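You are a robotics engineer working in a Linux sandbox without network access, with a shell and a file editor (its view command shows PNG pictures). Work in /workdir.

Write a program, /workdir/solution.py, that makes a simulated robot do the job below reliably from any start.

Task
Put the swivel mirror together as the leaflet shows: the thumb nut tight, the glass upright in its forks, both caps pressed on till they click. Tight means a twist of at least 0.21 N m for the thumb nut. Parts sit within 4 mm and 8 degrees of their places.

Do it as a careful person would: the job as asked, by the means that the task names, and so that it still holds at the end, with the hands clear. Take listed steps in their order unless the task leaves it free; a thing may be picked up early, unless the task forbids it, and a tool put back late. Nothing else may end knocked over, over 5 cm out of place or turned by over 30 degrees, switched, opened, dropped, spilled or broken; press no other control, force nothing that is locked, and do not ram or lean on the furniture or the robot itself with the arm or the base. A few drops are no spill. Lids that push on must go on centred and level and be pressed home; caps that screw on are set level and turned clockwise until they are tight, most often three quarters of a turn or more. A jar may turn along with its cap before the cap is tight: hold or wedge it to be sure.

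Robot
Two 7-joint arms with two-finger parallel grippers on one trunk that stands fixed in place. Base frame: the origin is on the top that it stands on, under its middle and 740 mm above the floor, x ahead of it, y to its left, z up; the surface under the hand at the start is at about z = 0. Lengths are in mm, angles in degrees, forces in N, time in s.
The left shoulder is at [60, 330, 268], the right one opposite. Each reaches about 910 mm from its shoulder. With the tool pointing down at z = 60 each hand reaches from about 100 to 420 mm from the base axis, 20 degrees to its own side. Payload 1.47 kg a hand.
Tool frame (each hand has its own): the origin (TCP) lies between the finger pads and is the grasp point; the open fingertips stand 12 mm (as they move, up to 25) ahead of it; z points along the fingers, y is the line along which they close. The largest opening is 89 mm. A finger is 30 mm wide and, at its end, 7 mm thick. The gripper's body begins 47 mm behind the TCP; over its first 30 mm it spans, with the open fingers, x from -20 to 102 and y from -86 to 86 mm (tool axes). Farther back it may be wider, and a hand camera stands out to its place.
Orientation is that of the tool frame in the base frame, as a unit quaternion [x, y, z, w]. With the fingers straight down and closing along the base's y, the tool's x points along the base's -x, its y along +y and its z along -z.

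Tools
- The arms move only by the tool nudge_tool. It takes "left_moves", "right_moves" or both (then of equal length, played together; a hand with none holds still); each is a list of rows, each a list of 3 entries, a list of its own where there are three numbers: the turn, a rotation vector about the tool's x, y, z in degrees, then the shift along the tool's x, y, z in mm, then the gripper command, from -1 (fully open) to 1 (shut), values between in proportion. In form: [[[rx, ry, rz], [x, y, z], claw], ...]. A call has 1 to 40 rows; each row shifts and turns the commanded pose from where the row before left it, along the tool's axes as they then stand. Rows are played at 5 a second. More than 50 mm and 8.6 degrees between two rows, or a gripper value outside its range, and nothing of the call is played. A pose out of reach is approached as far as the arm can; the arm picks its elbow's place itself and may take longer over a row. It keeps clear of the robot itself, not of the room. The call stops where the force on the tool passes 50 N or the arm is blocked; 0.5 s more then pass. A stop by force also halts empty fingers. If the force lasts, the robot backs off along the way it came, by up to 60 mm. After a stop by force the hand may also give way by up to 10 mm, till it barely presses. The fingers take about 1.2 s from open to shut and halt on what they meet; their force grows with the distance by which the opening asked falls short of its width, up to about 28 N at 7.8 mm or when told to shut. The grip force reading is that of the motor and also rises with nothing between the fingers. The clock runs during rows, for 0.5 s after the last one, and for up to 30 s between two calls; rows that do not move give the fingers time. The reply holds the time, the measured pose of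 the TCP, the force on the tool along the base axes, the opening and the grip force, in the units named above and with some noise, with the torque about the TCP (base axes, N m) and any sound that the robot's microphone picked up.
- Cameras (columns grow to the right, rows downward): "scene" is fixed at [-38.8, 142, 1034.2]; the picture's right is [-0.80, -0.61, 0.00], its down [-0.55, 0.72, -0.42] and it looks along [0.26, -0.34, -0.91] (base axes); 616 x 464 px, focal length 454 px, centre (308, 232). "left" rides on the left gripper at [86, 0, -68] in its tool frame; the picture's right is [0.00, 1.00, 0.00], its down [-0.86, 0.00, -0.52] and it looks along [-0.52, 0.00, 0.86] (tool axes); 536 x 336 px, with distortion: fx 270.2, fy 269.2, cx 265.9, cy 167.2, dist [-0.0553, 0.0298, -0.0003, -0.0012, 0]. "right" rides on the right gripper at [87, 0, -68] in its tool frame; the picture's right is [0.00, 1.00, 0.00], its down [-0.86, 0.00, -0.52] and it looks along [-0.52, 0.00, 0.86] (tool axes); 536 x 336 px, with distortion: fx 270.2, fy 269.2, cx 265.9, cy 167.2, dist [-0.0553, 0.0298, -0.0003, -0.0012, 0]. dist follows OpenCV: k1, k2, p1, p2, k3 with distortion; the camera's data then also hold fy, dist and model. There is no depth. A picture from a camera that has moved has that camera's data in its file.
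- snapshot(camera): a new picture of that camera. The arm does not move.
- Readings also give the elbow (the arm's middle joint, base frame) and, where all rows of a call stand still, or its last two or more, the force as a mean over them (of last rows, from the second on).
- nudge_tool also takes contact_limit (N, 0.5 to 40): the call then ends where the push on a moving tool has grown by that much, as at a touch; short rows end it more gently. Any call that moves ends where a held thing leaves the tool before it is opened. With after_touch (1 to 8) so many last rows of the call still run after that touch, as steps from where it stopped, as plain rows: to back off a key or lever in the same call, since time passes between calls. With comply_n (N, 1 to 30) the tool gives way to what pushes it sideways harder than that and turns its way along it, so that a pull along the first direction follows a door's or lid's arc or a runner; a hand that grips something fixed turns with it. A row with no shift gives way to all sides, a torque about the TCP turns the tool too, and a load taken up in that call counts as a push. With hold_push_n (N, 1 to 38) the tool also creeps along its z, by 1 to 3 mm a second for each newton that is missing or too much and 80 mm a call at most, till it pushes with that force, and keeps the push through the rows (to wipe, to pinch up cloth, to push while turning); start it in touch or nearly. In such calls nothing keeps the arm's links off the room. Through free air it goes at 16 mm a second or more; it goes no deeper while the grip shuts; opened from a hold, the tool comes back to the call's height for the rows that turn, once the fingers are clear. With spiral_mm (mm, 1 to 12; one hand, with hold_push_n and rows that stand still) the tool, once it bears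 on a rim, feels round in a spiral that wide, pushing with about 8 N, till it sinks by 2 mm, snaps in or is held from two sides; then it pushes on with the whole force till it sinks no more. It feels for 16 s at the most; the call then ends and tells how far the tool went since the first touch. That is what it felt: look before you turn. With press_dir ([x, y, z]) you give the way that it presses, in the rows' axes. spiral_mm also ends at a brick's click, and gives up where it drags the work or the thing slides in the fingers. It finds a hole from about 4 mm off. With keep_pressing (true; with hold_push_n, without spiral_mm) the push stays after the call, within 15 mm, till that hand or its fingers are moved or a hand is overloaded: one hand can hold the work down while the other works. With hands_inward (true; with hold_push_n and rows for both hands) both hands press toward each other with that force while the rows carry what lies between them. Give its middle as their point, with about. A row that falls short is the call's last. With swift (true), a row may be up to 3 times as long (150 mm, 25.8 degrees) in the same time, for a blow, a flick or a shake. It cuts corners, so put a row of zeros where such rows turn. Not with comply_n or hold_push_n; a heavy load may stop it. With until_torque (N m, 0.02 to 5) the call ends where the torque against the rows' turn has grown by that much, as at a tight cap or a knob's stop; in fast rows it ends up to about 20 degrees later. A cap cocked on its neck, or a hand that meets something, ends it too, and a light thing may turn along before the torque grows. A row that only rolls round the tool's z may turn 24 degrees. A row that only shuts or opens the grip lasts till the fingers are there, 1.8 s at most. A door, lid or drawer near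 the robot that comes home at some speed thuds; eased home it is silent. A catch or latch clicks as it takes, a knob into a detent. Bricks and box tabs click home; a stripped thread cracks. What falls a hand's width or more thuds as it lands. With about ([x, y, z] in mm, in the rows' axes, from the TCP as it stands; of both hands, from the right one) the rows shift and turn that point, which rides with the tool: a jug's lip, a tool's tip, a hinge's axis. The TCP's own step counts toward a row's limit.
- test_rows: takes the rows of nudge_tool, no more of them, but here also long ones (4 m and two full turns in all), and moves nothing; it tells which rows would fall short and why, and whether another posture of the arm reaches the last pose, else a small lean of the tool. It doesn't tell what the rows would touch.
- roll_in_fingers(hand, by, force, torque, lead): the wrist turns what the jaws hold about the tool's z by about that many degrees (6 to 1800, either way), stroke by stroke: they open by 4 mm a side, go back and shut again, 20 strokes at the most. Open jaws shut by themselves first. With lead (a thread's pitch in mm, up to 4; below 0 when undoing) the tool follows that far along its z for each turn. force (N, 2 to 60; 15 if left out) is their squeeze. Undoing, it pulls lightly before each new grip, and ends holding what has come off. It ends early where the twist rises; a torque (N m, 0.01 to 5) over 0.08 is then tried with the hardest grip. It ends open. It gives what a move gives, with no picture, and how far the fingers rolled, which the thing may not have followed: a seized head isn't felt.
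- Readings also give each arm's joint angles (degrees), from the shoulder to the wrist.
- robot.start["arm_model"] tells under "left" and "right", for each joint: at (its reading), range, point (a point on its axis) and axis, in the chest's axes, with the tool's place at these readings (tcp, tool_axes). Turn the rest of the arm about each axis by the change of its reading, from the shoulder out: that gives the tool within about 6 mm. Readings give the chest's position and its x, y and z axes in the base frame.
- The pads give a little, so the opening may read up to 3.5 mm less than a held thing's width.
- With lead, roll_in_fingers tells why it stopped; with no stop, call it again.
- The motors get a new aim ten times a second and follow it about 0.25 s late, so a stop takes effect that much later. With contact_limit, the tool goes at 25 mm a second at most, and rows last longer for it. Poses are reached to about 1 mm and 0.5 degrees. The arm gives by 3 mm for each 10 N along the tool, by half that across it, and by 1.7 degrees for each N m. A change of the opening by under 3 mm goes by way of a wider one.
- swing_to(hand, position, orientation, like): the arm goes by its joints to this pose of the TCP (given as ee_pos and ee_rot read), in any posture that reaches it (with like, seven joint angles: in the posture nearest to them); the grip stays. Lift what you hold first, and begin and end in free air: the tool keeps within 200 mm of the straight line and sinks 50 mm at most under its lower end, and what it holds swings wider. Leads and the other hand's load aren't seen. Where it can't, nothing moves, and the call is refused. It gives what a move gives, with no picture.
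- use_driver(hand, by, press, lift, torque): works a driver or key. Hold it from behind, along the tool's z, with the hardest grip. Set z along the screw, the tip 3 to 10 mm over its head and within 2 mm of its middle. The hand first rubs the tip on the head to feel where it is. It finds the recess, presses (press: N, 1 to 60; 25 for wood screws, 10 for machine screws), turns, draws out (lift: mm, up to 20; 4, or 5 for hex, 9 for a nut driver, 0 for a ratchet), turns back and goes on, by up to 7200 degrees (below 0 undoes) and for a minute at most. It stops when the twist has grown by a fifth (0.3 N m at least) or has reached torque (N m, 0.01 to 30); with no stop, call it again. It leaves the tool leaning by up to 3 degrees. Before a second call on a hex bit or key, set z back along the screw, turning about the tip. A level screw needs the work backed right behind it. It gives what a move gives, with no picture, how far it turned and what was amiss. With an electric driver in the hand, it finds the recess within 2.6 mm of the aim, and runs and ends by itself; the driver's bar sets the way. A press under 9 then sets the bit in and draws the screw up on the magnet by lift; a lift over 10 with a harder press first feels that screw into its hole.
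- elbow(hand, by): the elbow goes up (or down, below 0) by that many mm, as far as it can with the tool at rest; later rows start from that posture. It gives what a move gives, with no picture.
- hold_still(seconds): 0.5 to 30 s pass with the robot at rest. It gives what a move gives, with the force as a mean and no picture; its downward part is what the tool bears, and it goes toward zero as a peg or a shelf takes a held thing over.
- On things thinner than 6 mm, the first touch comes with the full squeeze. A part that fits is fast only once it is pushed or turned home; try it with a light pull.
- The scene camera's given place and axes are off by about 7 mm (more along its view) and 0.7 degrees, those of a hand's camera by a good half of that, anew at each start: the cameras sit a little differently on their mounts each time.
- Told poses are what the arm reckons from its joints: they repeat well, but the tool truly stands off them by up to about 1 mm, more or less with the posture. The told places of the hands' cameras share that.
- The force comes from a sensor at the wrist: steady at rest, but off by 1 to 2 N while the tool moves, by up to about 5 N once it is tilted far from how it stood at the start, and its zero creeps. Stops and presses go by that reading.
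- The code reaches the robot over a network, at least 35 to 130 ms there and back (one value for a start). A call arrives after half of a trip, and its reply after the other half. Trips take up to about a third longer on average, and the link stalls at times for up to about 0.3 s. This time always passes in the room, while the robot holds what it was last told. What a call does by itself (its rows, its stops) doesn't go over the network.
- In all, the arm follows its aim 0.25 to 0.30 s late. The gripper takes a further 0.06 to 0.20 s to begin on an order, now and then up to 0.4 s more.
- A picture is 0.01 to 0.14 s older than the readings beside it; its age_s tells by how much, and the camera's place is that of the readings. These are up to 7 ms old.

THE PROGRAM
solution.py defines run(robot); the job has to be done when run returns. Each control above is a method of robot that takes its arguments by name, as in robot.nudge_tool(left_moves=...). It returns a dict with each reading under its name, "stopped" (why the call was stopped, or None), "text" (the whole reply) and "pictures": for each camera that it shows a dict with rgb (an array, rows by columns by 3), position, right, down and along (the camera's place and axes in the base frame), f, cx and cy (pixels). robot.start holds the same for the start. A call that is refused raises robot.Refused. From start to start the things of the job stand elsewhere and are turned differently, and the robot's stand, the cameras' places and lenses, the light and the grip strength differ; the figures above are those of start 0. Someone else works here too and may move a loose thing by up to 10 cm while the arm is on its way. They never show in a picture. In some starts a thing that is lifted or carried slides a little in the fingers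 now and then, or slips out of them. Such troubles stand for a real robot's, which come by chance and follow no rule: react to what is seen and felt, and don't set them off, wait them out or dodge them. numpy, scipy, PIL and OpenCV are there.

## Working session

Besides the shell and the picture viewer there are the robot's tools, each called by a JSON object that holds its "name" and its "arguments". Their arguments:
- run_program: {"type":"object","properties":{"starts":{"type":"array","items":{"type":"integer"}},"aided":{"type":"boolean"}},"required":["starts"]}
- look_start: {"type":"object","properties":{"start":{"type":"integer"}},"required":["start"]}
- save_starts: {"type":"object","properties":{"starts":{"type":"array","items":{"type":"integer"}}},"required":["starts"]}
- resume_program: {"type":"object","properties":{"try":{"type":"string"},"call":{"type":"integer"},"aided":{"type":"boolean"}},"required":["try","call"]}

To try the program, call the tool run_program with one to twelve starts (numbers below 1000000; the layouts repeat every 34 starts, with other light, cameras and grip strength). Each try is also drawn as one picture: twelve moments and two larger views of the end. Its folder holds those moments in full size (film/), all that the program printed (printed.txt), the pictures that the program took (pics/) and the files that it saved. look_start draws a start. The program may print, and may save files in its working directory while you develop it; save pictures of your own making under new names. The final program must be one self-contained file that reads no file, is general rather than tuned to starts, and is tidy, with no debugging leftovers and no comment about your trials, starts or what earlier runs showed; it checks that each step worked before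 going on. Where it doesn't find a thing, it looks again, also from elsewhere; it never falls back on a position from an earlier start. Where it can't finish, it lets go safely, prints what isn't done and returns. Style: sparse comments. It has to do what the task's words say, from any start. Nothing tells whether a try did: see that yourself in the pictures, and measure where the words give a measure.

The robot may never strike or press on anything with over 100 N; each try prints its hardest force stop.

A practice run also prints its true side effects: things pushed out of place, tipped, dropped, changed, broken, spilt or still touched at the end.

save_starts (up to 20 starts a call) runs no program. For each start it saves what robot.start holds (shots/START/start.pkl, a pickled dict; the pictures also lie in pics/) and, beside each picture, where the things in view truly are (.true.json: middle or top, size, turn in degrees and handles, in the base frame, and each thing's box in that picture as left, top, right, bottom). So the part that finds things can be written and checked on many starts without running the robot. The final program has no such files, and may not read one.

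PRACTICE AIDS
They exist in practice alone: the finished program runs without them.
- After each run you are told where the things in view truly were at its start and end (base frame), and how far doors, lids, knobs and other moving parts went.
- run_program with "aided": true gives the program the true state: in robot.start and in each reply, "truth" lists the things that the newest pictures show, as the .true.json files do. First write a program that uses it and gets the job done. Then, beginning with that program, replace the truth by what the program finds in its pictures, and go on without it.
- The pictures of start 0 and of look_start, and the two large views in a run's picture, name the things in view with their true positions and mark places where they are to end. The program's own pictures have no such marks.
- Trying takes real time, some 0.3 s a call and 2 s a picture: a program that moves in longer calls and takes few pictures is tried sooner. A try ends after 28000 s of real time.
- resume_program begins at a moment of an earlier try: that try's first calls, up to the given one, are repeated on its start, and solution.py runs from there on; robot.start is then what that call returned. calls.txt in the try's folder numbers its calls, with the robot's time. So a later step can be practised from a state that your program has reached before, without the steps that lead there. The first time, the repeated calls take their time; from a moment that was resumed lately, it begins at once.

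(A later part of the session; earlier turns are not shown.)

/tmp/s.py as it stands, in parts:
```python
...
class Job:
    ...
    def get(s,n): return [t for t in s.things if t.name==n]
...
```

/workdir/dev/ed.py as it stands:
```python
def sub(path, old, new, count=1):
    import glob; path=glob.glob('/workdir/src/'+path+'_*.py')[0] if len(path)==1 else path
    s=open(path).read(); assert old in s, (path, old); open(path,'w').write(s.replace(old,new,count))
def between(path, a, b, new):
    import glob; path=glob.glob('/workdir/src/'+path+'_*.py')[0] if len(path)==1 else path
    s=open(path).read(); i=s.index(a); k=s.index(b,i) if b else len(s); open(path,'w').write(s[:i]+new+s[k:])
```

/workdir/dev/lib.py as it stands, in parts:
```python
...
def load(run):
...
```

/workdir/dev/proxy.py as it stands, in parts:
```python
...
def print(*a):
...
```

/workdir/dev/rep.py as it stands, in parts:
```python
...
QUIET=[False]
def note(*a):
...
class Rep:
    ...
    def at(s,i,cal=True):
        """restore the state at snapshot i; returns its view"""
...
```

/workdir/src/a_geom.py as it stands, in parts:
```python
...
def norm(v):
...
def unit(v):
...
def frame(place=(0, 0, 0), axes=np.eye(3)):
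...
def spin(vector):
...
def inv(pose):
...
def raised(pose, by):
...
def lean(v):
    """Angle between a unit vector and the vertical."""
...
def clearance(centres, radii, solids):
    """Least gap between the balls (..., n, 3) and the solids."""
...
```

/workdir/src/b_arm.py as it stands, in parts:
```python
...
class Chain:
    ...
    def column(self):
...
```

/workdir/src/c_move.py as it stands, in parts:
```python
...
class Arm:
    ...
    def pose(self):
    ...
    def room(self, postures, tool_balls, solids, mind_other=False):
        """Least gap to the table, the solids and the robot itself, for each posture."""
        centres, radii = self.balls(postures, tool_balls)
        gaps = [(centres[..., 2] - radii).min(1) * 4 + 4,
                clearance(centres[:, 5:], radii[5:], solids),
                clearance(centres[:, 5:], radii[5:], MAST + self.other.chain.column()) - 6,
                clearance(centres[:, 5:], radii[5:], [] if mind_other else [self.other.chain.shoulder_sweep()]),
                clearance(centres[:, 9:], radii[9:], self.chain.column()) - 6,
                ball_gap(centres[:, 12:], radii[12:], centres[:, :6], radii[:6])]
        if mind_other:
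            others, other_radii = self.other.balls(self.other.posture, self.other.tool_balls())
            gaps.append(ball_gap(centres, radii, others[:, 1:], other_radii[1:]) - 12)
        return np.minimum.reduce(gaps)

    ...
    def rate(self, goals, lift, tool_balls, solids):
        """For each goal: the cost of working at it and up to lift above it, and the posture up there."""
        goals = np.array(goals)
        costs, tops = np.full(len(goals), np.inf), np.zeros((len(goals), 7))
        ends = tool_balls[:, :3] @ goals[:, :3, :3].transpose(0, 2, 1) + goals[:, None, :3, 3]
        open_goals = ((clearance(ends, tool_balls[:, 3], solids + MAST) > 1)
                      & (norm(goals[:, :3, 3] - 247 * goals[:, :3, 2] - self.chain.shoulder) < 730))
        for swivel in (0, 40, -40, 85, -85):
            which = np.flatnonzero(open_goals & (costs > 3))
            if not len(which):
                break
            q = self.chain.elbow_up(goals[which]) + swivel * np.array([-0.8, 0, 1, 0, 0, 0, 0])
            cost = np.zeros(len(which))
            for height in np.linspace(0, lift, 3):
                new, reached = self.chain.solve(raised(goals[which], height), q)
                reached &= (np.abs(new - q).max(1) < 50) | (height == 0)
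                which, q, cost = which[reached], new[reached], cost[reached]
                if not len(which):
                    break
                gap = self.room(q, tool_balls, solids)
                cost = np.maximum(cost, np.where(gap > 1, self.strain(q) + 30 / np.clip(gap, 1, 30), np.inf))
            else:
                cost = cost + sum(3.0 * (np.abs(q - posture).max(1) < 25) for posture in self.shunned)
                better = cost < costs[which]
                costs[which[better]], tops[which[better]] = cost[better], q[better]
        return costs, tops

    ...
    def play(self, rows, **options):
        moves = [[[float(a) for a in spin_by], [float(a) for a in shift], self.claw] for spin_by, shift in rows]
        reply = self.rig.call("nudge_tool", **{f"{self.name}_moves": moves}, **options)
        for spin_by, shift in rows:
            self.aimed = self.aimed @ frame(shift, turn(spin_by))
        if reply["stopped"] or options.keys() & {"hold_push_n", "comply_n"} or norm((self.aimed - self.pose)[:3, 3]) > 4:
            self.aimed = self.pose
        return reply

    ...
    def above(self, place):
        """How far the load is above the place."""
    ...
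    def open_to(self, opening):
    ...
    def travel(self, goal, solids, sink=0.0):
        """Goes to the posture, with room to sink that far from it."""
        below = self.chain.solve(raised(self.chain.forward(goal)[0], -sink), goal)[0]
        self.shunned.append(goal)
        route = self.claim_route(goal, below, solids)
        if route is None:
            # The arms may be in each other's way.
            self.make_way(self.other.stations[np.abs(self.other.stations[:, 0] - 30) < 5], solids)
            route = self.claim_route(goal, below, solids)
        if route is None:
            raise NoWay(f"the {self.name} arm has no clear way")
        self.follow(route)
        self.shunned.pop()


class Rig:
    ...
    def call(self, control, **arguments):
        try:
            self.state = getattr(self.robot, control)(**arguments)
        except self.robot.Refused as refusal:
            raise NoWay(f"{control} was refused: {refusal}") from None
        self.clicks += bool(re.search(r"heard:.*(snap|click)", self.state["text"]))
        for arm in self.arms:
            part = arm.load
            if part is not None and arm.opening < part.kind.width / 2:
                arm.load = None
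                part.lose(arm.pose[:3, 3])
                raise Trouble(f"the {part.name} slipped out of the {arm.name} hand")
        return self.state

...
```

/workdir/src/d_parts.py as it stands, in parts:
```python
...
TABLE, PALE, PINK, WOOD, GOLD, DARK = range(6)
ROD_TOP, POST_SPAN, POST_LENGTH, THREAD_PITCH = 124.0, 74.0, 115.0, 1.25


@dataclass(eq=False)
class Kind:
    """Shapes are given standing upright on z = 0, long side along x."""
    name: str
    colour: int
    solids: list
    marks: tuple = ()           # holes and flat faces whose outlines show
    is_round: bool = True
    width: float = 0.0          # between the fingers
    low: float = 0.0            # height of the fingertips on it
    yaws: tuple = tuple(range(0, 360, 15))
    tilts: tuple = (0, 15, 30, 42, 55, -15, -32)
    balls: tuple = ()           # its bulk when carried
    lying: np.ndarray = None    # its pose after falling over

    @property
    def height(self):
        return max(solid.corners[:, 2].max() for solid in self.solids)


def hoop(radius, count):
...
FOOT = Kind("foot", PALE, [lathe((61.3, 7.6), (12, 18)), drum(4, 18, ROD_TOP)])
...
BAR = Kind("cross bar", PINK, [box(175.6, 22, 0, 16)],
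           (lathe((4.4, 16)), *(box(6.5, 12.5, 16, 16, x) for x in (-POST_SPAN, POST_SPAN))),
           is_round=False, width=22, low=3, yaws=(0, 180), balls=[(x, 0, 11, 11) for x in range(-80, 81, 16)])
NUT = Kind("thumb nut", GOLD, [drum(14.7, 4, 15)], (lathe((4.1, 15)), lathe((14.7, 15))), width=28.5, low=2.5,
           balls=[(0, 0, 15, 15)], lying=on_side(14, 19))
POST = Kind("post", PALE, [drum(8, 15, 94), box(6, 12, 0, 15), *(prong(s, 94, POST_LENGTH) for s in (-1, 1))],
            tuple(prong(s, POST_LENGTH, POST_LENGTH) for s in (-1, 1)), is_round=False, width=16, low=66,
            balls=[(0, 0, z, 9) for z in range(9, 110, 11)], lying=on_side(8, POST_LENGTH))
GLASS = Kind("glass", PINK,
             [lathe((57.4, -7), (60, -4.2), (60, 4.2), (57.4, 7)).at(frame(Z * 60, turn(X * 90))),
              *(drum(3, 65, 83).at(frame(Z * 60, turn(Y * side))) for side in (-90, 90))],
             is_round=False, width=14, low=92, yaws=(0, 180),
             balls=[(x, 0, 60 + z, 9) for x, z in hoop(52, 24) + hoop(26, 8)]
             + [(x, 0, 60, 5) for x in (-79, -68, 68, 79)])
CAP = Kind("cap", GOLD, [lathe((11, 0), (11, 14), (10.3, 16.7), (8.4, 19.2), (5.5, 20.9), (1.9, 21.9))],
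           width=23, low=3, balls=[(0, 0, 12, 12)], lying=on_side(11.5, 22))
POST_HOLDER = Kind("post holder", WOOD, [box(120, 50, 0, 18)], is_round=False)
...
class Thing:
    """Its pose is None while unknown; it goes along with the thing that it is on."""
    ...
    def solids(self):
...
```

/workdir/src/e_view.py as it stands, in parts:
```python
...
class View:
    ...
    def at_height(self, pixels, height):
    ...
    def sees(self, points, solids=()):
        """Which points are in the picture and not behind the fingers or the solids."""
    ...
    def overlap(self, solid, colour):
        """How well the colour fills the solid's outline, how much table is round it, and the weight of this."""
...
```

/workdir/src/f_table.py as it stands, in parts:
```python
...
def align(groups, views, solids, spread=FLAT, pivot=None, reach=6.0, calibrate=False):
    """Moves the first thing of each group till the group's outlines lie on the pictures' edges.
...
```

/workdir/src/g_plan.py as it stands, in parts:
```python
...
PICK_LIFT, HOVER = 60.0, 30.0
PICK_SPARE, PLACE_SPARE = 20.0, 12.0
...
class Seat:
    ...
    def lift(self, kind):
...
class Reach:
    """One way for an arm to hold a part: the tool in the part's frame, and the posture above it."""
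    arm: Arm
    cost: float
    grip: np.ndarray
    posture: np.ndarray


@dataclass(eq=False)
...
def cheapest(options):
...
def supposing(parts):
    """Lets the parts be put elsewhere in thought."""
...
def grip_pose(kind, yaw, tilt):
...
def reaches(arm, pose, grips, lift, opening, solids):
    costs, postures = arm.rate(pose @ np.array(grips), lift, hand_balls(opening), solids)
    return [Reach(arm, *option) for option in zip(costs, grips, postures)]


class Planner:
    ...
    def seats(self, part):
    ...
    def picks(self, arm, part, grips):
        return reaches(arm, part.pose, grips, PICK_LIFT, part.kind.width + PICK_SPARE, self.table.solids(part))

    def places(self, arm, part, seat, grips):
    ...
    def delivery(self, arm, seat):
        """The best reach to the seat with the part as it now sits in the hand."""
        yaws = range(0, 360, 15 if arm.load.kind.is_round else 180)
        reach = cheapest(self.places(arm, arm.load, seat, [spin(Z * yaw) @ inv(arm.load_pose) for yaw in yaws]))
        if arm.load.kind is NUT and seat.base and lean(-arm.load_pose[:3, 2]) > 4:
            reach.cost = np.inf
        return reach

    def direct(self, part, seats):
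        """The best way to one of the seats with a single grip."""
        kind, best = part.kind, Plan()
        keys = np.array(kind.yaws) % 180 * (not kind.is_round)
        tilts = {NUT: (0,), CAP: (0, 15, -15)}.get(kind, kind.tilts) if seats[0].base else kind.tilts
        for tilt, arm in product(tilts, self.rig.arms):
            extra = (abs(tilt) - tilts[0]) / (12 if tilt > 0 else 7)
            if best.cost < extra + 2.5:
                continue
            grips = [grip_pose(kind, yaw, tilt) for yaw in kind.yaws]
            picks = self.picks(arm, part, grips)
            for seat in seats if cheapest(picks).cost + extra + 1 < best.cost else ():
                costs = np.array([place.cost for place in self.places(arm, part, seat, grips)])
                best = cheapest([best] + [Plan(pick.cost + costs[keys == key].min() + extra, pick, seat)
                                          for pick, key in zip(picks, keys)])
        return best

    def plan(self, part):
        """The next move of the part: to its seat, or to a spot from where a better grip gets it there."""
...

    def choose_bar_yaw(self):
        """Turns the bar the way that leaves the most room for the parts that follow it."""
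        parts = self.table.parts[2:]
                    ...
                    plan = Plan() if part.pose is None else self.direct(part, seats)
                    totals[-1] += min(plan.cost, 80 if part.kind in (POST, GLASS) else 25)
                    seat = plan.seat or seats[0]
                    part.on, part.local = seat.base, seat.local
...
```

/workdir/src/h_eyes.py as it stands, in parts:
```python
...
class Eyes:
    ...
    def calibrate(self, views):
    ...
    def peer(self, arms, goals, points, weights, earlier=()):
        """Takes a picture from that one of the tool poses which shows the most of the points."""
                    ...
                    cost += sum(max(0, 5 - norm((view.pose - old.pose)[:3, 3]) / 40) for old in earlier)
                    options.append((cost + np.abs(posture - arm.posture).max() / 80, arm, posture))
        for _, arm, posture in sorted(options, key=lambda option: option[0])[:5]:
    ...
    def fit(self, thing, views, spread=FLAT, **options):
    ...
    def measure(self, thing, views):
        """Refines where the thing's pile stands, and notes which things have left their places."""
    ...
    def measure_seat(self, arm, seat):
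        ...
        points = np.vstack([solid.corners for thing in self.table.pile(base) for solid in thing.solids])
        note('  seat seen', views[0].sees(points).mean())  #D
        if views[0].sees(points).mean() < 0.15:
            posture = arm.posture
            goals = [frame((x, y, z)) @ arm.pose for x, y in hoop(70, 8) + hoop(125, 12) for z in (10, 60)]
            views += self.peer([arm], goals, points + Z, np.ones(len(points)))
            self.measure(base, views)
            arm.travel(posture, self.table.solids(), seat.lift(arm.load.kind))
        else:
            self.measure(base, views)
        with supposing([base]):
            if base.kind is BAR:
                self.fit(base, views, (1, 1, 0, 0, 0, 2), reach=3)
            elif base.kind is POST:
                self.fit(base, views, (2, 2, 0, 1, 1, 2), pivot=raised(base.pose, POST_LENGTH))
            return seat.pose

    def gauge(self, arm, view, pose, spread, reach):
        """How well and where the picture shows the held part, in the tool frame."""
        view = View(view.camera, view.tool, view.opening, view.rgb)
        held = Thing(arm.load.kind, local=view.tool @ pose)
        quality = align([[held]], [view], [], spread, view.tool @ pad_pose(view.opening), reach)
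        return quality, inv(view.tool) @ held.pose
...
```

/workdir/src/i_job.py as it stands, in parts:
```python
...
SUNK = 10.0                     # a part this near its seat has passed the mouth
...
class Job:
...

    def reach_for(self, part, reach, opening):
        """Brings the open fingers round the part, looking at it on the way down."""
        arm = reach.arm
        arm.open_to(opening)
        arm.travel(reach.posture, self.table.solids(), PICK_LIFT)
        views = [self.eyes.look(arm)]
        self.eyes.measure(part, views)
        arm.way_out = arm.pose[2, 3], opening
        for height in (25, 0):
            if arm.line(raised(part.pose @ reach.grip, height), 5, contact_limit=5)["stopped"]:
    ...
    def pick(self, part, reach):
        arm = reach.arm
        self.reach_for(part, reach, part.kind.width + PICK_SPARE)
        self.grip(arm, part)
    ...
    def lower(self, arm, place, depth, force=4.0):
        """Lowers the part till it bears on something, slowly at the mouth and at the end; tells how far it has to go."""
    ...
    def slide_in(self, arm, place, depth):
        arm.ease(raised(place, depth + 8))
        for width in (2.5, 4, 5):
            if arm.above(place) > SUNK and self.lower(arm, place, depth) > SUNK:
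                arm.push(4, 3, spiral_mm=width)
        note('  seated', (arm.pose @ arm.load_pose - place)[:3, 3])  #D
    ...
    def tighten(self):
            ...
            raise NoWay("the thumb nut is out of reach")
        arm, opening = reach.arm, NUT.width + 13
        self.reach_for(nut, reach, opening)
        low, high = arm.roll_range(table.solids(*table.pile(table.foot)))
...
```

```bash
cd /workdir; ls runs | tr '\n' ' '; cat dev/lib.py
```

```text
003_start23 004_start19 005_start23 006_start10 006_start16 006_start32 006_start6 007_start0 007_start1 007_start11 007_start15 007_start20 007_start25 007_start27 007_start28 007_start31 007_start33 007_start4 007_start9 008_start18 008_start23 008_start24 008_start26 009_start23 010_start23 011_start23 012_start23 013_start23 014_start102 014_start103 014_start104 014_start105 014_start106 014_start107 015_start102 015_start103 015_start104 015_start105 015_start106 015_start108 015_start109 015_start110 015_start111 015_start112 015_start113 015_start114 016_start102 016_start103 016_start109 016_start114 016_start115 016_start116 016_start117 016_start118 016_start119 016_start120 016_start121 016_start122 017_start102 017_start103 017_start104 017_start105 017_start106 017_start108 017_start109 017_start110 import pickle,sys,json,glob,os
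sys.path.insert(0,'/workdir/dev')
from mont import mont
import numpy as np, cv2
np.set_printoptions(precision=2,suppress=True,linewidth=200)
def load(run):
    L=pickle.load(open(glob.glob('/workdir/runs/'+run)[-1]+'/log.pkl','rb'))
    for e in L:
        if 'png' in e['pic']: e['pic']['rgb']=cv2.imdecode(e['pic']['png'],1)
    return L
```

```bash
cd /workdir && cat > dev/t21.py <<'EOF'
from rep import *
import rep
rep.QUIET[0]=True
def foot_guesses(views, count=6):
    radius, height = 61.3, 7.6
    borders = np.arange(-1000, 1001, 4.0)
    votes = np.zeros((len(borders) - 1,) * 2)
    for view in views:
        grey = cv2.GaussianBlur(view.rgb[..., 1], (0, 0), 1)
        rows, columns = np.nonzero(cv2.Canny(grey, 12, 24))
        slopes = np.stack([cv2.Sobel(grey, cv2.CV_32F, *order, ksize=7)[rows, columns] for order in ((0, 1), (1, 0))], 1)
        pixels = np.c_[columns, rows]
        points = view.at_height(pixels, height)
        across = np.cross(unit(view.at_height(pixels + unit(slopes) * (1, -1), height) - points), Z) * radius
        votes += np.histogram2d(*np.vstack([points + across, points - across]).T[:2], borders)[0]
    votes = cv2.GaussianBlur(votes, (0, 0), 1) - cv2.GaussianBlur(votes, (0, 0), 3)
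    for _ in range(count):
        _, v, _, (y, x) = cv2.minMaxLoc(votes)
        cv2.circle(votes, (y, x), 8, 0, -1)
        yield v,frame((borders[x] + 2, borders[y] + 2, 0))
def surveys(pat):
  for d in sorted(glob.glob('runs/'+pat)):
    r=Rep(d[5:])
    ix=[i for i,e in enumerate(r.L) if e and 'survey' in e['tag']][-8:]
    if len(ix)<8 or len(r.L)<10: continue
    r.at(9); V=[r.view(i) for i in ix]
    if any(c.table is None for c in r.eyes.cameras.values()):
        for c in r.eyes.cameras.values(): c.mount=c.told
        r.eyes.calibrate(V)
    yield d,r,V
if __name__=='__main__':
  for d,r,V in surveys(sys.argv[1]):
    T=[x for v in V for x in v.e['truth'] or [] if x['name']=='mirror foot']
    c=np.array(T[0]['centre'][:2]) if T else r.tb.foot.pose[:2,3]
    t0=time.time(); o=[]
    for v,p in foot_guesses(V):
        t=Thing(FOOT,local=p); q=align([[t]],V,r.rig.body,reach=4)
        fill,bare,w=np.array([x.overlap(FOOT.solids[0].at(t.pose),PALE) for x in V]).T
        o.append('%s%.1f/q%.2f/b%.2f'%('*' if norm(t.pose[:2,3]-c)<6 else '',v,q,bare@w/(w.sum()+2)))
    print(d[5:],'T' if T else '-',*o,'t%.1f'%(time.time()-t0),flush=True)
EOF
OMP_NUM_THREADS=1 python3 dev/t21.py "016_*" & OMP_NUM_THREADS=1 python3 dev/t21.py "015_*" > /tmp/o2; wait; cat /tmp/o2
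```

```text
016_start102 T 48.7/q0.26/b0.96 *42.1/q0.93/b0.97 23.9/q0.00/b0.71 21.8/q0.00/b0.69 7.7/q0.33/b0.90 7.1/q0.14/b0.64 t0.4
016_start103 T *59.8/q0.91/b0.98 40.3/q0.22/b0.94 26.2/q0.00/b0.64 18.4/q0.00/b0.54 8.6/q0.28/b0.16 8.3/q0.22/b0.00 t0.4
016_start109 T *51.0/q0.89/b0.98 45.5/q0.27/b0.93 26.9/q0.36/b0.80 23.3/q0.00/b0.95 23.2/q0.86/b0.68 8.7/q0.24/b0.86 t0.5
016_start114 T *43.6/q0.93/b0.98 26.0/q0.00/b0.68 24.4/q0.00/b0.64 21.6/q0.27/b0.91 9.4/q0.31/b0.95 7.7/q0.18/b0.94 t0.4
016_start115 T *66.2/q0.91/b0.97 48.5/q0.28/b0.87 26.3/q0.00/b0.71 22.7/q0.00/b0.66 6.6/q0.21/b0.27 6.5/q0.26/b0.43 t0.5
016_start116 T 29.0/q0.34/b0.96 26.9/q0.00/b0.70 *25.2/q0.89/b0.90 22.3/q0.00/b0.69 9.2/q0.43/b0.95 9.1/q0.33/b0.20 t0.4
016_start117 T 29.1/q0.36/b0.97 *28.9/q0.85/b0.98 21.3/q0.00/b0.69 19.7/q0.00/b0.70 9.2/q0.22/b0.65 8.5/q0.14/b0.72 t0.4
016_start118 T *49.8/q0.84/b0.98 32.6/q0.30/b0.93 21.3/q0.00/b0.72 19.0/q0.00/b0.77 11.9/q0.21/b0.78 9.7/q0.16/b0.60 t0.4
016_start119 T 54.2/q0.31/b0.93 *31.5/q0.91/b0.96 24.0/q1.00/b0.78 21.8/q0.00/b0.72 7.2/q0.30/b0.57 6.5/q0.17/b0.07 t0.5
016_start120 T *71.6/q0.94/b0.98 33.6/q0.31/b0.96 24.0/q0.00/b0.70 22.9/q0.00/b0.56 6.1/q0.38/b0.87 5.7/q0.35/b0.62 t0.4
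016_start121 T *36.0/q0.89/b0.97 27.4/q0.00/b0.66 26.9/q0.00/b0.71 24.3/q0.24/b0.94 7.4/q0.16/b0.39 6.4/q0.22/b0.26 t0.4
016_start122 T *45.4/q0.91/b0.98 27.4/q0.00/b0.69 26.5/q0.31/b0.95 24.1/q0.00/b0.71 8.0/q0.35/b0.86 7.0/q0.18/b0.39 t0.4
015_start102 T 53.6/q0.33/b0.95 *36.6/q0.92/b0.97 27.7/q0.00/b0.70 27.5/q0.00/b0.67 14.7/q0.34/b0.94 6.8/q0.14/b0.66 t0.4
015_start103 T *56.1/q0.87/b0.98 55.1/q0.25/b0.92 30.0/q0.00/b0.59 20.1/q0.00/b0.58 12.8/q0.24/b0.92 7.4/q0.29/b0.13 t0.4
015_start104 T *71.9/q0.93/b0.94 30.9/q0.00/b0.68 29.3/q0.33/b0.95 26.9/q0.00/b0.70 16.2/q0.35/b0.86 7.3/q0.39/b0.11 t0.4
015_start105 T *50.7/q0.91/b0.97 30.9/q0.37/b0.96 29.8/q0.00/b0.74 27.8/q0.00/b0.68 16.3/q0.35/b0.90 5.4/q0.33/b0.32 t0.4
015_start106 T *69.9/q0.94/b0.98 25.0/q0.00/b0.70 20.6/q0.35/b0.93 15.6/q0.00/b0.53 12.2/q0.36/b0.86 9.3/q0.25/b0.85 t0.4
015_start108 T *57.0/q0.92/b0.97 38.6/q0.26/b0.94 26.9/q0.00/b0.56 21.1/q0.00/b0.49 16.2/q0.40/b0.89 6.2/q0.21/b0.48 t0.4
015_start109 T *65.0/q0.90/b0.98 38.5/q0.31/b0.92 25.3/q0.32/b0.86 24.6/q0.68/b0.89 24.3/q0.91/b0.63 23.1/q0.25/b0.89 t0.4
015_start110 T 48.6/q0.30/b0.97 *29.9/q0.87/b0.97 29.8/q0.00/b0.67 28.9/q0.00/b0.68 16.2/q0.28/b0.91 6.8/q0.29/b0.29 t0.3
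015_start111 T *38.6/q0.90/b0.97 27.9/q0.00/b0.70 26.4/q0.00/b0.69 23.5/q0.29/b0.89 14.7/q0.34/b0.87 9.9/q0.25/b0.89 t0.4
015_start112 T *61.5/q0.94/b0.94 46.6/q0.28/b0.94 27.9/q0.00/b0.70 27.3/q0.00/b0.61 11.2/q0.46/b0.95 5.8/q0.26/b0.10 t0.4
015_start113 T *46.2/q0.90/b0.97 45.8/q0.30/b0.93 27.8/q1.00/b0.58 26.6/q0.00/b0.62 16.0/q0.24/b0.90 7.3/q0.33/b0.45 t0.4
015_start114 T *54.6/q0.95/b0.98 28.1/q0.00/b0.64 26.4/q0.33/b0.96 24.6/q0.00/b0.62 14.7/q0.33/b0.94 6.8/q0.29/b0.19 t0.4
```

```bash
cd /workdir && cat dev/t20.py dev/t19.py; grep -h "glass tilt" runs/01[56]_*/trace.txt | tr '\n' ' '; for f in runs/01[3-6]_*/trace.txt; do grep -H -B1 "slipped" $f | cut -c1-230; done
```

```text
from rep import *
QUIET[0]=True
o=[]
for d in sorted(glob.glob('runs/'+sys.argv[1])):
    r=Rep(d[5:])
    for i,e in enumerate(r.L):
        if e and e['tag'].endswith('deliver/measure_seat'):
            v=r.at(i); a=v.arm
            if a.load.kind is POST:
                P=v.tool@a.load_pose; t=min(r.truth(i,'post'),key=lambda t:norm(np.array(t['centre'])-carry(P,Z*57)))
                view=View(v.camera,v.tool,v.opening,v.rgb); held=Thing(POST,local=P)
                q=align([[held]],[view],[],(.5,.5,.5,0,0,4),frame(carry(P,Z*75),P[:3,:3]),4)
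                o.append((round(wrap(heading(P[:3,0])-heading(v.tool[:3,0]),180)),round(lean(-v.tool[:3,2])),d[-12:],i,'true-belief %.1f'%wrap(t['yaw']-heading(P[:3,0]),180),'seen %.1f q %.2f'%(wrap(heading(held.pose[:3,0])-heading(P[:3,0])),q)))
for x in sorted(o): print(*x)
# cap aim error against view direction
from rep import *
import re
QUIET[0]=True
for d in sorted(glob.glob('runs/'+sys.argv[1])):
    r=Rep(d[5:]); T=open(d+'/trace.txt').read()
    for blk in T.split('PLAN cap')[1:]:
        low=re.findall(r'lowered \[(.*?)\]',blk); g=re.findall(r'goal \[(.*?)\]',blk)
        if not low or 'snap' not in blk: continue
        true=np.array(g[-1].split(),float)+np.array(low[-1].split(),float)
        i=int(re.search(r'SNAP (\d+) \w+ \S*measure_seat/look',blk)[1]); v=r.at(i); tb=r.tb
        post=min(tb.posts,key=lambda p:norm((p.pose[:3,3]-true)[:2])); prior=carry(post.pose,Z*115)
        inward=tb.foot.pose[:3,3]-prior; R=turn(Z*heading(inward))
        r.eyes.look=lambda arm:v; r.eyes.follow_slide=lambda *a:0; r.eyes.peer=lambda *a,**k:[]; v.arm.travel=lambda *a:0
        seat=Seat(post,frame(Z*106),9)
        try: p=r.eyes.measure_seat(v.arm,seat)[:3,3]
        except Trouble as e: p=true*np.nan
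        q=re.findall(r'fit (?:foot|post) q (\S+)',blk)[:2]
        print(d[-12:],i,'cam yaw %4.0f'%wrap(heading(v.tool[:3,0])-heading(inward)),'tilt %.0f'%lean(-v.tool[:3,2]),'q',q,'prior',((prior-true)@R)[:2].round(1),'fit',((p-true)@R)[:2].round(1),'pecks',len(low))
  glass tilt 2.95   glass tilt 7.57   glass tilt 0.09   glass tilt 9.69   glass tilt 7.67   glass tilt 6.18   glass tilt 6.11   glass tilt 6.89   glass tilt 7.07   glass tilt 6.78   glass tilt 7.54   glass tilt 2.21   glass tilt 9.15   glass tilt 9.30   glass tilt 9.41   glass tilt 9.42   glass tilt 9.45   glass tilt 9.44   glass tilt 9.49   glass tilt 1.32   glass tilt -1.10   glass tilt -8.45   glass tilt 5.07   glass tilt 11.61   glass tilt -0.10   glass tilt -8.64   glass tilt -2.22   glass tilt 9.39   glass tilt -1.02   glass tilt -8.89   glass tilt 9.54   glass tilt -1.11   glass tilt 5.36   glass tilt -1.01   glass tilt 8.71   glass tilt -2.66   glass tilt -9.22   glass tilt 8.89   glass tilt -9.39   glass tilt 8.94   glass tilt -9.11   glass tilt -0.65 runs/015_start105/trace.txt-#156 270/757 swing r travel/follow/swing dq 0 q [12, -16, 0, 142, 1, 55, 32] [420.0, -253.6, 181.7] F [0.2, 0.5, -0.4] T [-0.06, 0.02, 0.01] op 0.00 20.80  heard: thud
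runs/015_start105/trace.txt:PRINT the thumb nut slipped out of the right hand
runs/015_start110/trace.txt-#129 211/642 nudge l back_out/rise/line  [416.0, 304.3, 85.9] F [-0.4, 0.4, 0.3] T [-0.06, -0.05, 0.0] op 0.00 20.10 STOP row 7 (left hand): the held thing left the tool
runs/015_start110/trace.txt:PRINT the thumb nut slipped out of the left hand
--
runs/015_start110/trace.txt-#293 411/1104 swing l travel/follow/swing dq 71 q [72, 3, 2, 118, -6, 66, -26] [202.4, -95.9, 196.9] F [0.6, 0.3, 0.4] T [-0.03, 0.08, 0.01] op 0.00 21.70 STOP stopped (left hand): the held thing left t
runs/015_start110/trace.txt:PRINT the thumb nut slipped out of the left hand
runs/015_start112/trace.txt-#39 54/164 nudge l back_out/rise/line  [302.6, -53.5, 93.9] F [-0.7, 0.1, -0.1] T [-0.08, -0.08, 0.08] op 0.00 19.50 STOP row 6 (left hand): the held thing left the tool
runs/015_start112/trace.txt:PRINT the dish slipped out of the left hand
runs/016_start114/trace.txt-#130 226/441 nudge r back_out/rise/line  [143.9, -222.2, 90.9] F [-0.8, -0.5, -0.3] T [0.06, -0.1, 0.05] op 4.10 1.20 
runs/016_start114/trace.txt:PRINT the thumb nut slipped out of the right hand
runs/016_start117/trace.txt-#100 150/326 swing r travel/follow/swing dq 2 q [5, -8, 2, 117, -4, 46, 8] [587.8, -276.5, 335.6] F [0.5, 0.4, 0.2] T [-0.06, 0.08, -0.02] op 0.00 21.00 STOP stopped (right hand): the held thing left th
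runs/016_start117/trace.txt:PRINT the dish slipped out of the right hand
runs/016_start118/trace.txt-#43 63/121 nudge r follow/swing/trace  [412.6, -120.2, 237.7] F [-0.1, -0.3, 0.1] T [0.03, -0.01, 0.02] op 0.00 21.10 STOP row 14 (right hand): the held thing left the tool heard: thud
runs/016_start118/trace.txt:PRINT the dish slipped out of the right hand
--
runs/016_start118/trace.txt-#132 185/354 nudge r swing/swing/trace  [534.8, -310.1, 431.8] F [0.4, -0.6, -0.1] T [0.02, 0.01, 0.07] op 0.00 21.90 STOP row 6 (right hand): the held thing left the tool heard: thud
runs/016_start118/trace.txt:PRINT the dish slipped out of the right hand
runs/016_start120/trace.txt-#110 192/378 nudge r back_out/rise/line  [450.0, 99.7, 87.9] F [0.0, 0.2, -0.3] T [-0.04, 0.0, 0.0] op 0.00 14.80 
runs/016_start120/trace.txt:PRINT the cross bar slipped out of the right hand
```

```bash
cd /workdir && cp -r src dev/src_016 && cat > /tmp/e1.py <<'EOF'
import sys; sys.path.insert(0,'/workdir/dev')
from ed import *
# 2
sub('c',"clearance(centres[:, 9:], radii[9:], self.chain.column()) - 6,","clearance(centres[:, 9:], radii[9:], self.chain.column()) - 18,")
sub('c',"sum(3.0 * (np.abs(q - posture)","sum(6.0 * (np.abs(q - posture)")
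# 3
sub('c',"""                arm.load = None
                part.lose""","""                arm.load, arm.way_out = None, arm.way_out or (arm.pose[2, 3], part.kind.width)
                part.lose""")
sub('c',"""        if reply["stopped"] or options.keys() & {"hold_push_n", "comply_n"} or norm((self.aimed - self.pose)[:3, 3]) > 4:
""","""        gave_way = reply["stopped"] or options.keys() & {"hold_push_n", "comply_n"}
        if gave_way or norm((self.aimed - self.pose)[:3, 3]) > 4:
""")
sub('h',"""                    options.append((cost + np.abs(posture - arm.posture).max() / 80, arm, posture))""",
"""                    cost += np.abs(posture - arm.posture).max() / 80 + 8 * bool(arm.load)
                    options.append((cost, arm, posture))""")
sub('d',"""    tilts: tuple = (0, 15, 30, 42, 55, -15, -32)
""","""    tilts: tuple = TILTS        # of the hand that fits it
""")
sub('d',"""THREAD_PITCH = 124.0, 74.0, 115.0, 1.25
""","""THREAD_PITCH = 124.0, 74.0, 115.0, 1.25
TILTS = (0, 15, 30, 42, 55, -15, -32)
""")
sub('d',"""width=28.5, low=2.5,
           balls""","""width=28.5, low=2.5,
           tilts=(0,), balls""")
sub('d',"width=23, low=3, balls","width=23, low=3, tilts=(0, 15, -15), balls")
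sub('g',"tilts = {NUT: (0,), CAP: (0, 15, -15)}.get(kind, kind.tilts) if seats[0].base else kind.tilts","tilts = kind.tilts if seats[0].base else TILTS")
sub('g',"""    grip: np.ndarray
    posture: np.ndarray
""","""    grip: np.ndarray
    posture: np.ndarray
    opening: float
""")
sub('g',"return [Reach(arm, *option) for option","return [Reach(arm, *option, opening) for option")
sub('g',"""        return reaches(arm, part.pose, grips, PICK_LIFT, part.kind.width + PICK_SPARE, self.table.solids(part))
""","""        for spare in (PICK_SPARE, PICK_SPARE / 2):
            options = reaches(arm, part.pose, grips, PICK_LIFT, part.kind.width + spare, self.table.solids(part))
            if np.isfinite(cheapest(options).cost):
                break
        return options
""")
sub('g',"""                    totals[-1] += min(plan.cost, 80 if part.kind in (POST, GLASS) else 25)
""","""                    totals[-1] += min(plan.cost, 25 if plan.cost > 25 and self.can_shift(part) else 80)
""")
sub('g',"""    def choose_bar_yaw(self):""","""    def can_shift(self, part):
        grips = [grip_pose(part.kind, yaw, tilt) for yaw in part.kind.yaws for tilt in TILTS]
        return part.on is None and part.pose is not None and any(
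            cheapest(self.picks(arm, part, grips)).cost < 15 for arm in self.rig.arms)

    def choose_bar_yaw(self):""")
sub('g',"""        reach = cheapest(self.places(arm, arm.load, seat, [spin(Z * yaw) @ inv(arm.load_pose) for yaw in yaws]))
        if arm.load.kind is NUT and seat.base and lean(-arm.load_pose[:3, 2]) > 4:
            reach.cost = np.inf
        return reach
""","""        options = self.places(arm, arm.load, seat, [spin(Z * yaw) @ inv(arm.load_pose) for yaw in yaws])
        for reach in options if seat.base else ():
            if arm.load.kind is NUT and lean(-arm.load_pose[:3, 2]) > 4:
                reach.cost = np.inf
            if arm.load.kind is CAP:
                # The camera sees the post better from outside than over the glass.
                reach.cost -= (seat.pose @ reach.grip)[:2, 0] @ unit((seat.pose - self.table.foot.pose)[:2, 3])
        return cheapest(options)
""")
sub('i',"""    def reach_for(self, part, reach, opening):""","""    def reach_for(self, part, reach):""")
sub('i',"""        arm.open_to(opening)
        arm.travel(reach.posture, self.table.solids(), PICK_LIFT)
        views""","""        arm.open_to(reach.opening)
        arm.travel(reach.posture, self.table.solids(), PICK_LIFT)
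        views""")
sub('i',"arm.way_out = arm.pose[2, 3], opening\n        for height","arm.way_out = arm.pose[2, 3], reach.opening\n        for height")
sub('i',"self.reach_for(part, reach, part.kind.width + PICK_SPARE)","self.reach_for(part, reach)")
sub('i',"""        arm, opening = reach.arm, NUT.width + 13
        self.reach_for(nut, reach, opening)""","""        arm, reach.opening = reach.arm, NUT.width + 13
        self.reach_for(nut, reach)""")
sub('i',"""            arm.open_to(opening)
            # The nut""","""            arm.open_to(reach.opening)
            # The nut""")
# 4
between('h',"        note('  seat seen'","    def gauge",'''        note('  seat seen', views[0].sees(points).mean())  #D
        posture, goals = arm.posture, []
        if base.kind is POST:
            axis = frame(seat.pose[:3, 3])
            goals = [raised(axis, 40) @ spin(Z * yaw) @ inv(axis) @ arm.pose for yaw in (-120, -70, 70, 120)]
        elif views[0].sees(points).mean() < 0.15:
            goals = [frame((x, y, z)) @ arm.pose for x, y in hoop(70, 8) + hoop(125, 12) for z in (10, 60)]
        if goals:
            views += self.peer([arm], goals, points + Z, np.ones(len(points)))
        self.measure(base, views)
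        arm.travel(posture, self.table.solids(), seat.lift(arm.load.kind))
        with supposing([base]):
            if base.kind is BAR:
                self.fit(base, views, (1, 1, 0, 0, 0, 2), reach=3)
            elif base.kind is POST:
                self.fit(base, views, (2, 2, 0, 1, 1, 2), pivot=raised(base.pose, POST_LENGTH))
                # The camera's errors cancel in the picture that shows both the cap and the post.
                self.fit(base, views[:1], (0.5, 0.5, 0, 0, 0, 0), reach=2)
            return seat.pose

''')
sub('c',"""        \"\"\"Goes to the posture, with room to sink that far from it.\"\"\"
""","""        \"\"\"Goes to the posture, with room to sink that far from it.\"\"\"
""")
# 5
sub('i',"""        for width in (2.5, 4, 5):
            if arm.above(place) > SUNK and self.lower(arm, place, depth) > SUNK:
""","""        for width in (0, 2.5, 4, 5):
            if arm.above(place) > SUNK and self.lower(arm, place, depth) > SUNK and width:
""")
EOF
python3 /tmp/e1.py; OMP_NUM_THREADS=1 python3 dev/t20.py "01[56]_*"; grep -h -A3 "lowered" runs/016_start116/trace.txt | cut -c1-220 | sed -n 1,60p
```

```text
-75 0 016_start119 42 true-belief -0.2 seen -4.4 q 0.51
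-75 1 016_start115 42 true-belief 0.8 seen 1.4 q 0.38
-60 32 015_start108 37 true-belief 0.2 seen 0.5 q 0.69
-45 0 015_start104 46 true-belief 0.3 seen -0.9 q 0.73
-45 0 016_start122 50 true-belief 0.1 seen -1.4 q 0.48
-45 15 015_start105 46 true-belief -0.1 seen -0.8 q 0.64
-45 15 016_start102 45 true-belief -0.3 seen 0.5 q 0.80
-45 32 015_start106 46 true-belief -0.2 seen -1.3 q 0.81
-30 0 015_start104 41 true-belief 0.5 seen -1.0 q 0.67
-30 0 016_start114 52 true-belief -0.3 seen -0.3 q 0.79
-30 0 016_start115 37 true-belief -0.2 seen -1.6 q 0.52
-30 1 015_start111 41 true-belief -0.1 seen 4.1 q 0.51
-30 30 015_start105 51 true-belief -0.3 seen -0.4 q 0.65
-15 0 015_start111 46 true-belief -0.3 seen -0.2 q 0.64
-15 0 016_start114 46 true-belief 3.2 seen 2.8 q 0.82
-15 0 016_start114 47 true-belief 3.6 seen 2.8 q 0.78
0 0 015_start103 54 true-belief 0.2 seen -0.4 q 0.67
0 0 015_start113 38 true-belief -0.7 seen 1.1 q 0.81
0 0 015_start113 43 true-belief 0.3 seen 1.0 q 0.88
0 0 016_start103 46 true-belief -0.1 seen 2.2 q 0.62
0 0 016_start109 37 true-belief 5.6 seen 6.0 q 0.82
0 0 016_start109 43 true-belief -0.2 seen -0.5 q 0.78
0 15 015_start103 49 true-belief 0.2 seen 1.5 q 0.77
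0 15 016_start103 41 true-belief 0.2 seen 1.3 q 0.79
0 30 015_start106 41 true-belief -0.2 seen 1.3 q 0.67
30 0 016_start119 37 true-belief -0.0 seen 1.8 q 0.78
30 0 016_start122 45 true-belief -0.3 seen 0.8 q 0.69
45 0 016_start116 37 true-belief 0.9 seen 1.8 q 0.72
60 32 015_start108 42 true-belief 0.1 seen 2.4 q 0.87
75 0 016_start116 43 true-belief 0.6 seen -0.4 q 0.57
90 15 016_start102 50 true-belief -0.6 seen 1.2 q 0.76
  lowered [ -0.35  -0.14 105.69]
#53 88/184 nudge l slide_in/push/stay {'hold_push_n': 4, 'press_dir': '..', 'spiral_mm': 2.5} [215.5, -74.9, 83.6] F [0.3, -0.2, -0.3] T [0.03, 0.04, -0.03] op 22.70 28.00  the left tool went since the first touch: [0.0,
#54 90/189 nudge l lower/rise/line {'contact_limit': 4.0} [215.3, -74.9, 63.8] F [-0.2, -0.1, -0.7] T [0.04, 0.0, 0.0] op 22.70 27.50 
#55 93/194 nudge l lower/rise/line {'contact_limit': 4.0} [215.4, -74.9, 52.9] F [0.0, 0.3, 0.7] T [0.01, 0.02, -0.01] op 22.70 28.60 STOP row 11 (left hand): touch
  lowered [-0.49  0.21  0.49]
  seated [-0.49  0.21  0.49]
#56 94/197 nudge l slide_in/resists/line {'contact_limit': 3} [214.6, -75.3, 52.9] F [0.6, 0.2, 0.1] T [0.02, 0.04, -0.04] op 22.70 28.00 STOP row 4 (left hand): touch
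#57 95/200 nudge l slide_in/resists/line  [215.4, -74.5, 52.9] F [-0.3, 0.2, 0.5] T [-0.01, 0.05, -0.04] op 22.70 28.00 
--
  lowered [ 0.6  -0.31 76.3 ]
#85 144/296 nudge l slide_in/push/stay {'hold_push_n': 4, 'press_dir': '..', 'spiral_mm': 2.5} [217.5, -80.0, 107.7] F [0.1, -0.3, -0.3] T [0.01, 0.02, 0.02] op 21.60 27.90  the left tool went since the first touch: [-0.
#86 145/300 nudge l lower/rise/line {'contact_limit': 4.0} [217.4, -79.9, 102.5] F [-0.1, -0.1, -0.4] T [0.0, 0.0, 0.02] op 21.60 28.20 
#87 148/305 nudge l lower/rise/line {'contact_limit': 4.0} [217.7, -80.4, 92.8] F [-0.4, 0.2, 0.5] T [0.01, -0.03, 0.01] op 21.60 27.70 STOP row 11 (left hand): touch
  lowered [ 0.16 -0.77  0.4 ]
  seated [ 0.16 -0.77  0.4 ]
#88 149/307 nudge l back_out/open_to/stay  [217.7, -80.4, 92.8] F [0.0, 0.1, 0.2] T [-0.03, -0.01, 0.01] op 33.50 0.10 
#89 152/311 nudge l back_out/rise/line  [217.7, -80.2, 210.8] F [0.2, -0.1, -0.4] T [0.02, 0.03, 0.02] op 33.50 0.00 
--
  lowered [-0.04 -0.34 15.91]
#116 205/412 nudge r slide_in/push/stay {'hold_push_n': 4, 'press_dir': '..', 'spiral_mm': 2.5} [216.3, -80.4, 122.8] F [0.0, -0.4, 0.5] T [0.04, 0.05, 0.01] op 22.00 27.60 STOP row 3 (right hand): it sank and bears agai
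  seated [ 0.19  0.51 -0.19]
#117 206/415 nudge r back_out/open_to/stay  [216.3, -80.4, 122.7] F [0.3, -0.1, -0.2] T [0.02, 0.04, 0.01] op 33.50 0.00 
--
  lowered [-0.74 -0.37 -0.47]
#142 240/483 nudge r deliver/start_nut/stroke {'until_torque': 0.12, 'comply_n': 1.5} [216.3, -80.2, 144.8] F [-0.4, -0.5, -0.1] T [0.0, 0.01, 0.03] op 28.10 28.00 
#143 241/486 nudge r start_nut/resists/line {'contact_limit': 3} [216.3, -80.2, 144.8] F [0.0, 0.0, -0.5] T [-0.04, 0.02, -0.02] op 28.10 27.80 STOP row 2 (right hand): touch
#144 242/488 nudge r start_nut/resists/line  [216.3, -80.2, 144.8] F [0.0, 0.1, -0.2] T [-0.03, 0.0, -0.02] op 28.10 28.10 
--
  lowered [-0.53 -0.18 12.63]
#225 401/723 nudge l slide_in/push/stay {'hold_push_n': 4, 'press_dir': '..', 'spiral_mm': 2.5} [256.0, -9.9, 185.9] F [-0.3, -1.9, 3.8] T [-0.19, 0.07, 0.0] op 15.80 28.20  the left tool went since the first touch: [0.2
  seated [-0.74  5.58 -0.96]
#226 403/725 nudge l back_out/open_to/stay  [255.9, -9.8, 185.8] F [0.3, -0.1, -0.7] T [-0.01, 0.05, 0.01] op 27.70 0.10 
--
  lowered [-0.11  0.88 13.45]
#254 446/779 nudge r slide_in/push/stay {'hold_push_n': 4, 'press_dir': '..', 'spiral_mm': 2.5} [167.9, -129.9, 184.8] F [0.5, 0.6, 0.9] T [0.06, 0.05, 0.01] op 15.80 27.60 STOP row 3 (right hand): it sank and bears agai
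  seated [-0.86  0.11 -1.15]
#255 447/781 nudge r back_out/open_to/stay  [167.9, -129.9, 184.7] F [0.3, 0.0, 0.0] T [0.0, 0.04, 0.02] op 27.70 0.10 
--
  lowered [ 0.45  0.69 -0.61]
  seated [ 0.45  0.69 -0.61]
#281 485/852 nudge r back_out/open_to/stay  [211.1, -71.0, 248.9] F [0.2, 0.3, -0.1] T [-0.04, 0.04, 0.01] op 26.30 0.00 
#282 487/854 nudge r back_out/rise/line  [211.0, -71.1, 299.2] F [0.1, 0.2, -0.3] T [-0.02, 0.02, 0.01] op 26.30 0.00 
--
  lowered [-0.02 -0.16 -0.43]
#307 518/908 nudge r back_out/open_to/stay  [168.6, -128.6, 229.0] F [0.3, 0.1, -0.2] T [-0.02, 0.05, 0.01] op 34.90 0.10 
#308 519/909 nudge r back_out/rise/line  [168.7, -128.7, 267.6] F [0.3, 0.4, -0.5] T [-0.05, 0.05, 0.02] op 34.90 0.10 
#309 520/910 hold_ r deliver/confirm/look  [168.7, -128.6, 267.4] F [0.4, 0.0, -0.2] T [0.0, 0.07, 0.02] op 34.90 0.00 
--
  lowered [-0.13 -0.18 -0.48]
#341 598/1044 nudge r back_out/open_to/stay  [220.7, -561.7, 30.2] F [1.1, -1.1, -1.0] T [0.2, 0.18, 0.04] op 34.90 0.10 
#342 599/1046 nudge r back_out/rise/line  [220.6, -561.2, 69.8] F [0.8, -0.7, -1.2] T [0.17, 0.15, 0.03] op 34.90 0.00 
PLAN cap right 4.48 tilt 0.00 seat [254.9   -9.24 202.89]
--
  lowered [0.3  0.71 8.4 ]
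#365 629/1086 nudge r peck/rise/line  [255.7, -9.6, 244.0] F [-0.1, -0.3, -0.5] T [0.05, 0.0, 0.01] op 22.70 28.70 
#366 630/1087 nudge r peck/ease/line {'contact_limit': 6} [255.6, -9.5, 253.4] F [0.2, -0.1, -0.6] T [0.01, 0.03, 0.01] op 22.70 28.00 
#367 631/1088 nudge r peck/ease/line {'contact_limit': 6} [254.7, -8.9, 247.8] F [-0.1, 0.0, -0.6] T [0.0, -0.01, 0.01] op 22.70 27.90 
--
  lowered [-0.6   1.51  8.3 ]
#371 635/1096 nudge r peck/rise/line  [254.8, -8.2, 244.0] F [0.1, 0.1, -0.7] T [-0.01, 0.02, 0.01] op 22.70 27.90 
```

```bash
cd /workdir && diff -r dev/src_016 src | head -220
```

```text
diff -r dev/src_016/c_move.py src/c_move.py
75c75
<                 clearance(centres[:, 9:], radii[9:], self.chain.column()) - 6,
---
>                 clearance(centres[:, 9:], radii[9:], self.chain.column()) - 18,
111c111
<                 cost = cost + sum(3.0 * (np.abs(q - posture).max(1) < 25) for posture in self.shunned)
---
>                 cost = cost + sum(6.0 * (np.abs(q - posture).max(1) < 25) for posture in self.shunned)
131c131,132
<         if reply["stopped"] or options.keys() & {"hold_push_n", "comply_n"} or norm((self.aimed - self.pose)[:3, 3]) > 4:
---
>         gave_way = reply["stopped"] or options.keys() & {"hold_push_n", "comply_n"}
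>         if gave_way or norm((self.aimed - self.pose)[:3, 3]) > 4:
331c332
<                 arm.load = None
---
>                 arm.load, arm.way_out = None, arm.way_out or (arm.pose[2, 3], part.kind.width)
diff -r dev/src_016/d_parts.py src/d_parts.py
4a5
> TILTS = (0, 15, 30, 42, 55, -15, -32)
18c19
<     tilts: tuple = (0, 15, 30, 42, 55, -15, -32)
---
>     tilts: tuple = TILTS        # of the hand that fits it
49c50
<            balls=[(0, 0, 15, 15)], lying=on_side(14, 19))
---
>            tilts=(0,), balls=[(0, 0, 15, 15)], lying=on_side(14, 19))
60c61
<            width=23, low=3, balls=[(0, 0, 12, 12)], lying=on_side(11.5, 22))
---
>            width=23, low=3, tilts=(0, 15, -15), balls=[(0, 0, 12, 12)], lying=on_side(11.5, 22))
diff -r dev/src_016/g_plan.py src/g_plan.py
29a30
>     opening: float
65c66
<     return [Reach(arm, *option) for option in zip(costs, grips, postures)]
---
>     return [Reach(arm, *option, opening) for option in zip(costs, grips, postures)]
102c103,107
<         return reaches(arm, part.pose, grips, PICK_LIFT, part.kind.width + PICK_SPARE, self.table.solids(part))
---
>         for spare in (PICK_SPARE, PICK_SPARE / 2):
>             options = reaches(arm, part.pose, grips, PICK_LIFT, part.kind.width + spare, self.table.solids(part))
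>             if np.isfinite(cheapest(options).cost):
>                 break
>         return options
111,114c116,123
<         reach = cheapest(self.places(arm, arm.load, seat, [spin(Z * yaw) @ inv(arm.load_pose) for yaw in yaws]))
<         if arm.load.kind is NUT and seat.base and lean(-arm.load_pose[:3, 2]) > 4:
<             reach.cost = np.inf
<         return reach
---
>         options = self.places(arm, arm.load, seat, [spin(Z * yaw) @ inv(arm.load_pose) for yaw in yaws])
>         for reach in options if seat.base else ():
>             if arm.load.kind is NUT and lean(-arm.load_pose[:3, 2]) > 4:
>                 reach.cost = np.inf
>             if arm.load.kind is CAP:
>                 # The camera sees the post better from outside than over the glass.
>                 reach.cost -= (seat.pose @ reach.grip)[:2, 0] @ unit((seat.pose - self.table.foot.pose)[:2, 3])
>         return cheapest(options)
120c129
<         tilts = {NUT: (0,), CAP: (0, 15, -15)}.get(kind, kind.tilts) if seats[0].base else kind.tilts
---
>         tilts = kind.tilts if seats[0].base else TILTS
147a157,161
>     def can_shift(self, part):
>         grips = [grip_pose(part.kind, yaw, tilt) for yaw in part.kind.yaws for tilt in TILTS]
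>         return part.on is None and part.pose is not None and any(
>             cheapest(self.picks(arm, part, grips)).cost < 15 for arm in self.rig.arms)
> 
158c172
<                     totals[-1] += min(plan.cost, 80 if part.kind in (POST, GLASS) else 25)
---
>                     totals[-1] += min(plan.cost, 25 if plan.cost > 25 and self.can_shift(part) else 80)
diff -r dev/src_016/h_eyes.py src/h_eyes.py
69c69,70
<                     options.append((cost + np.abs(posture - arm.posture).max() / 80, arm, posture))
---
>                     cost += np.abs(posture - arm.posture).max() / 80 + 8 * bool(arm.load)
>                     options.append((cost, arm, posture))
163,164c164,168
<         if views[0].sees(points).mean() < 0.15:
<             posture = arm.posture
---
>         posture, goals = arm.posture, []
>         if base.kind is POST:
>             axis = frame(seat.pose[:3, 3])
>             goals = [raised(axis, 40) @ spin(Z * yaw) @ inv(axis) @ arm.pose for yaw in (-120, -70, 70, 120)]
>         elif views[0].sees(points).mean() < 0.15:
165a170
>         if goals:
167,170c172,173
<             self.measure(base, views)
<             arm.travel(posture, self.table.solids(), seat.lift(arm.load.kind))
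<         else:
<             self.measure(base, views)
---
>         self.measure(base, views)
>         arm.travel(posture, self.table.solids(), seat.lift(arm.load.kind))
175a179,180
>                 # The camera's errors cancel in the picture that shows both the cap and the post.
>                 self.fit(base, views[:1], (0.5, 0.5, 0, 0, 0, 0), reach=2)
diff -r dev/src_016/i_job.py src/i_job.py
77c77
<     def reach_for(self, part, reach, opening):
---
>     def reach_for(self, part, reach):
80c80
<         arm.open_to(opening)
---
>         arm.open_to(reach.opening)
84c84
<         arm.way_out = arm.pose[2, 3], opening
---
>         arm.way_out = arm.pose[2, 3], reach.opening
99c99
<         self.reach_for(part, reach, part.kind.width + PICK_SPARE)
---
>         self.reach_for(part, reach)
150,151c150,151
<         for width in (2.5, 4, 5):
<             if arm.above(place) > SUNK and self.lower(arm, place, depth) > SUNK:
---
>         for width in (0, 2.5, 4, 5):
>             if arm.above(place) > SUNK and self.lower(arm, place, depth) > SUNK and width:
208,209c208,209
<         arm, opening = reach.arm, NUT.width + 13
<         self.reach_for(nut, reach, opening)
---
>         arm, reach.opening = reach.arm, NUT.width + 13
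>         self.reach_for(nut, reach)
223c223
<             arm.open_to(opening)
---
>             arm.open_to(reach.opening)
```

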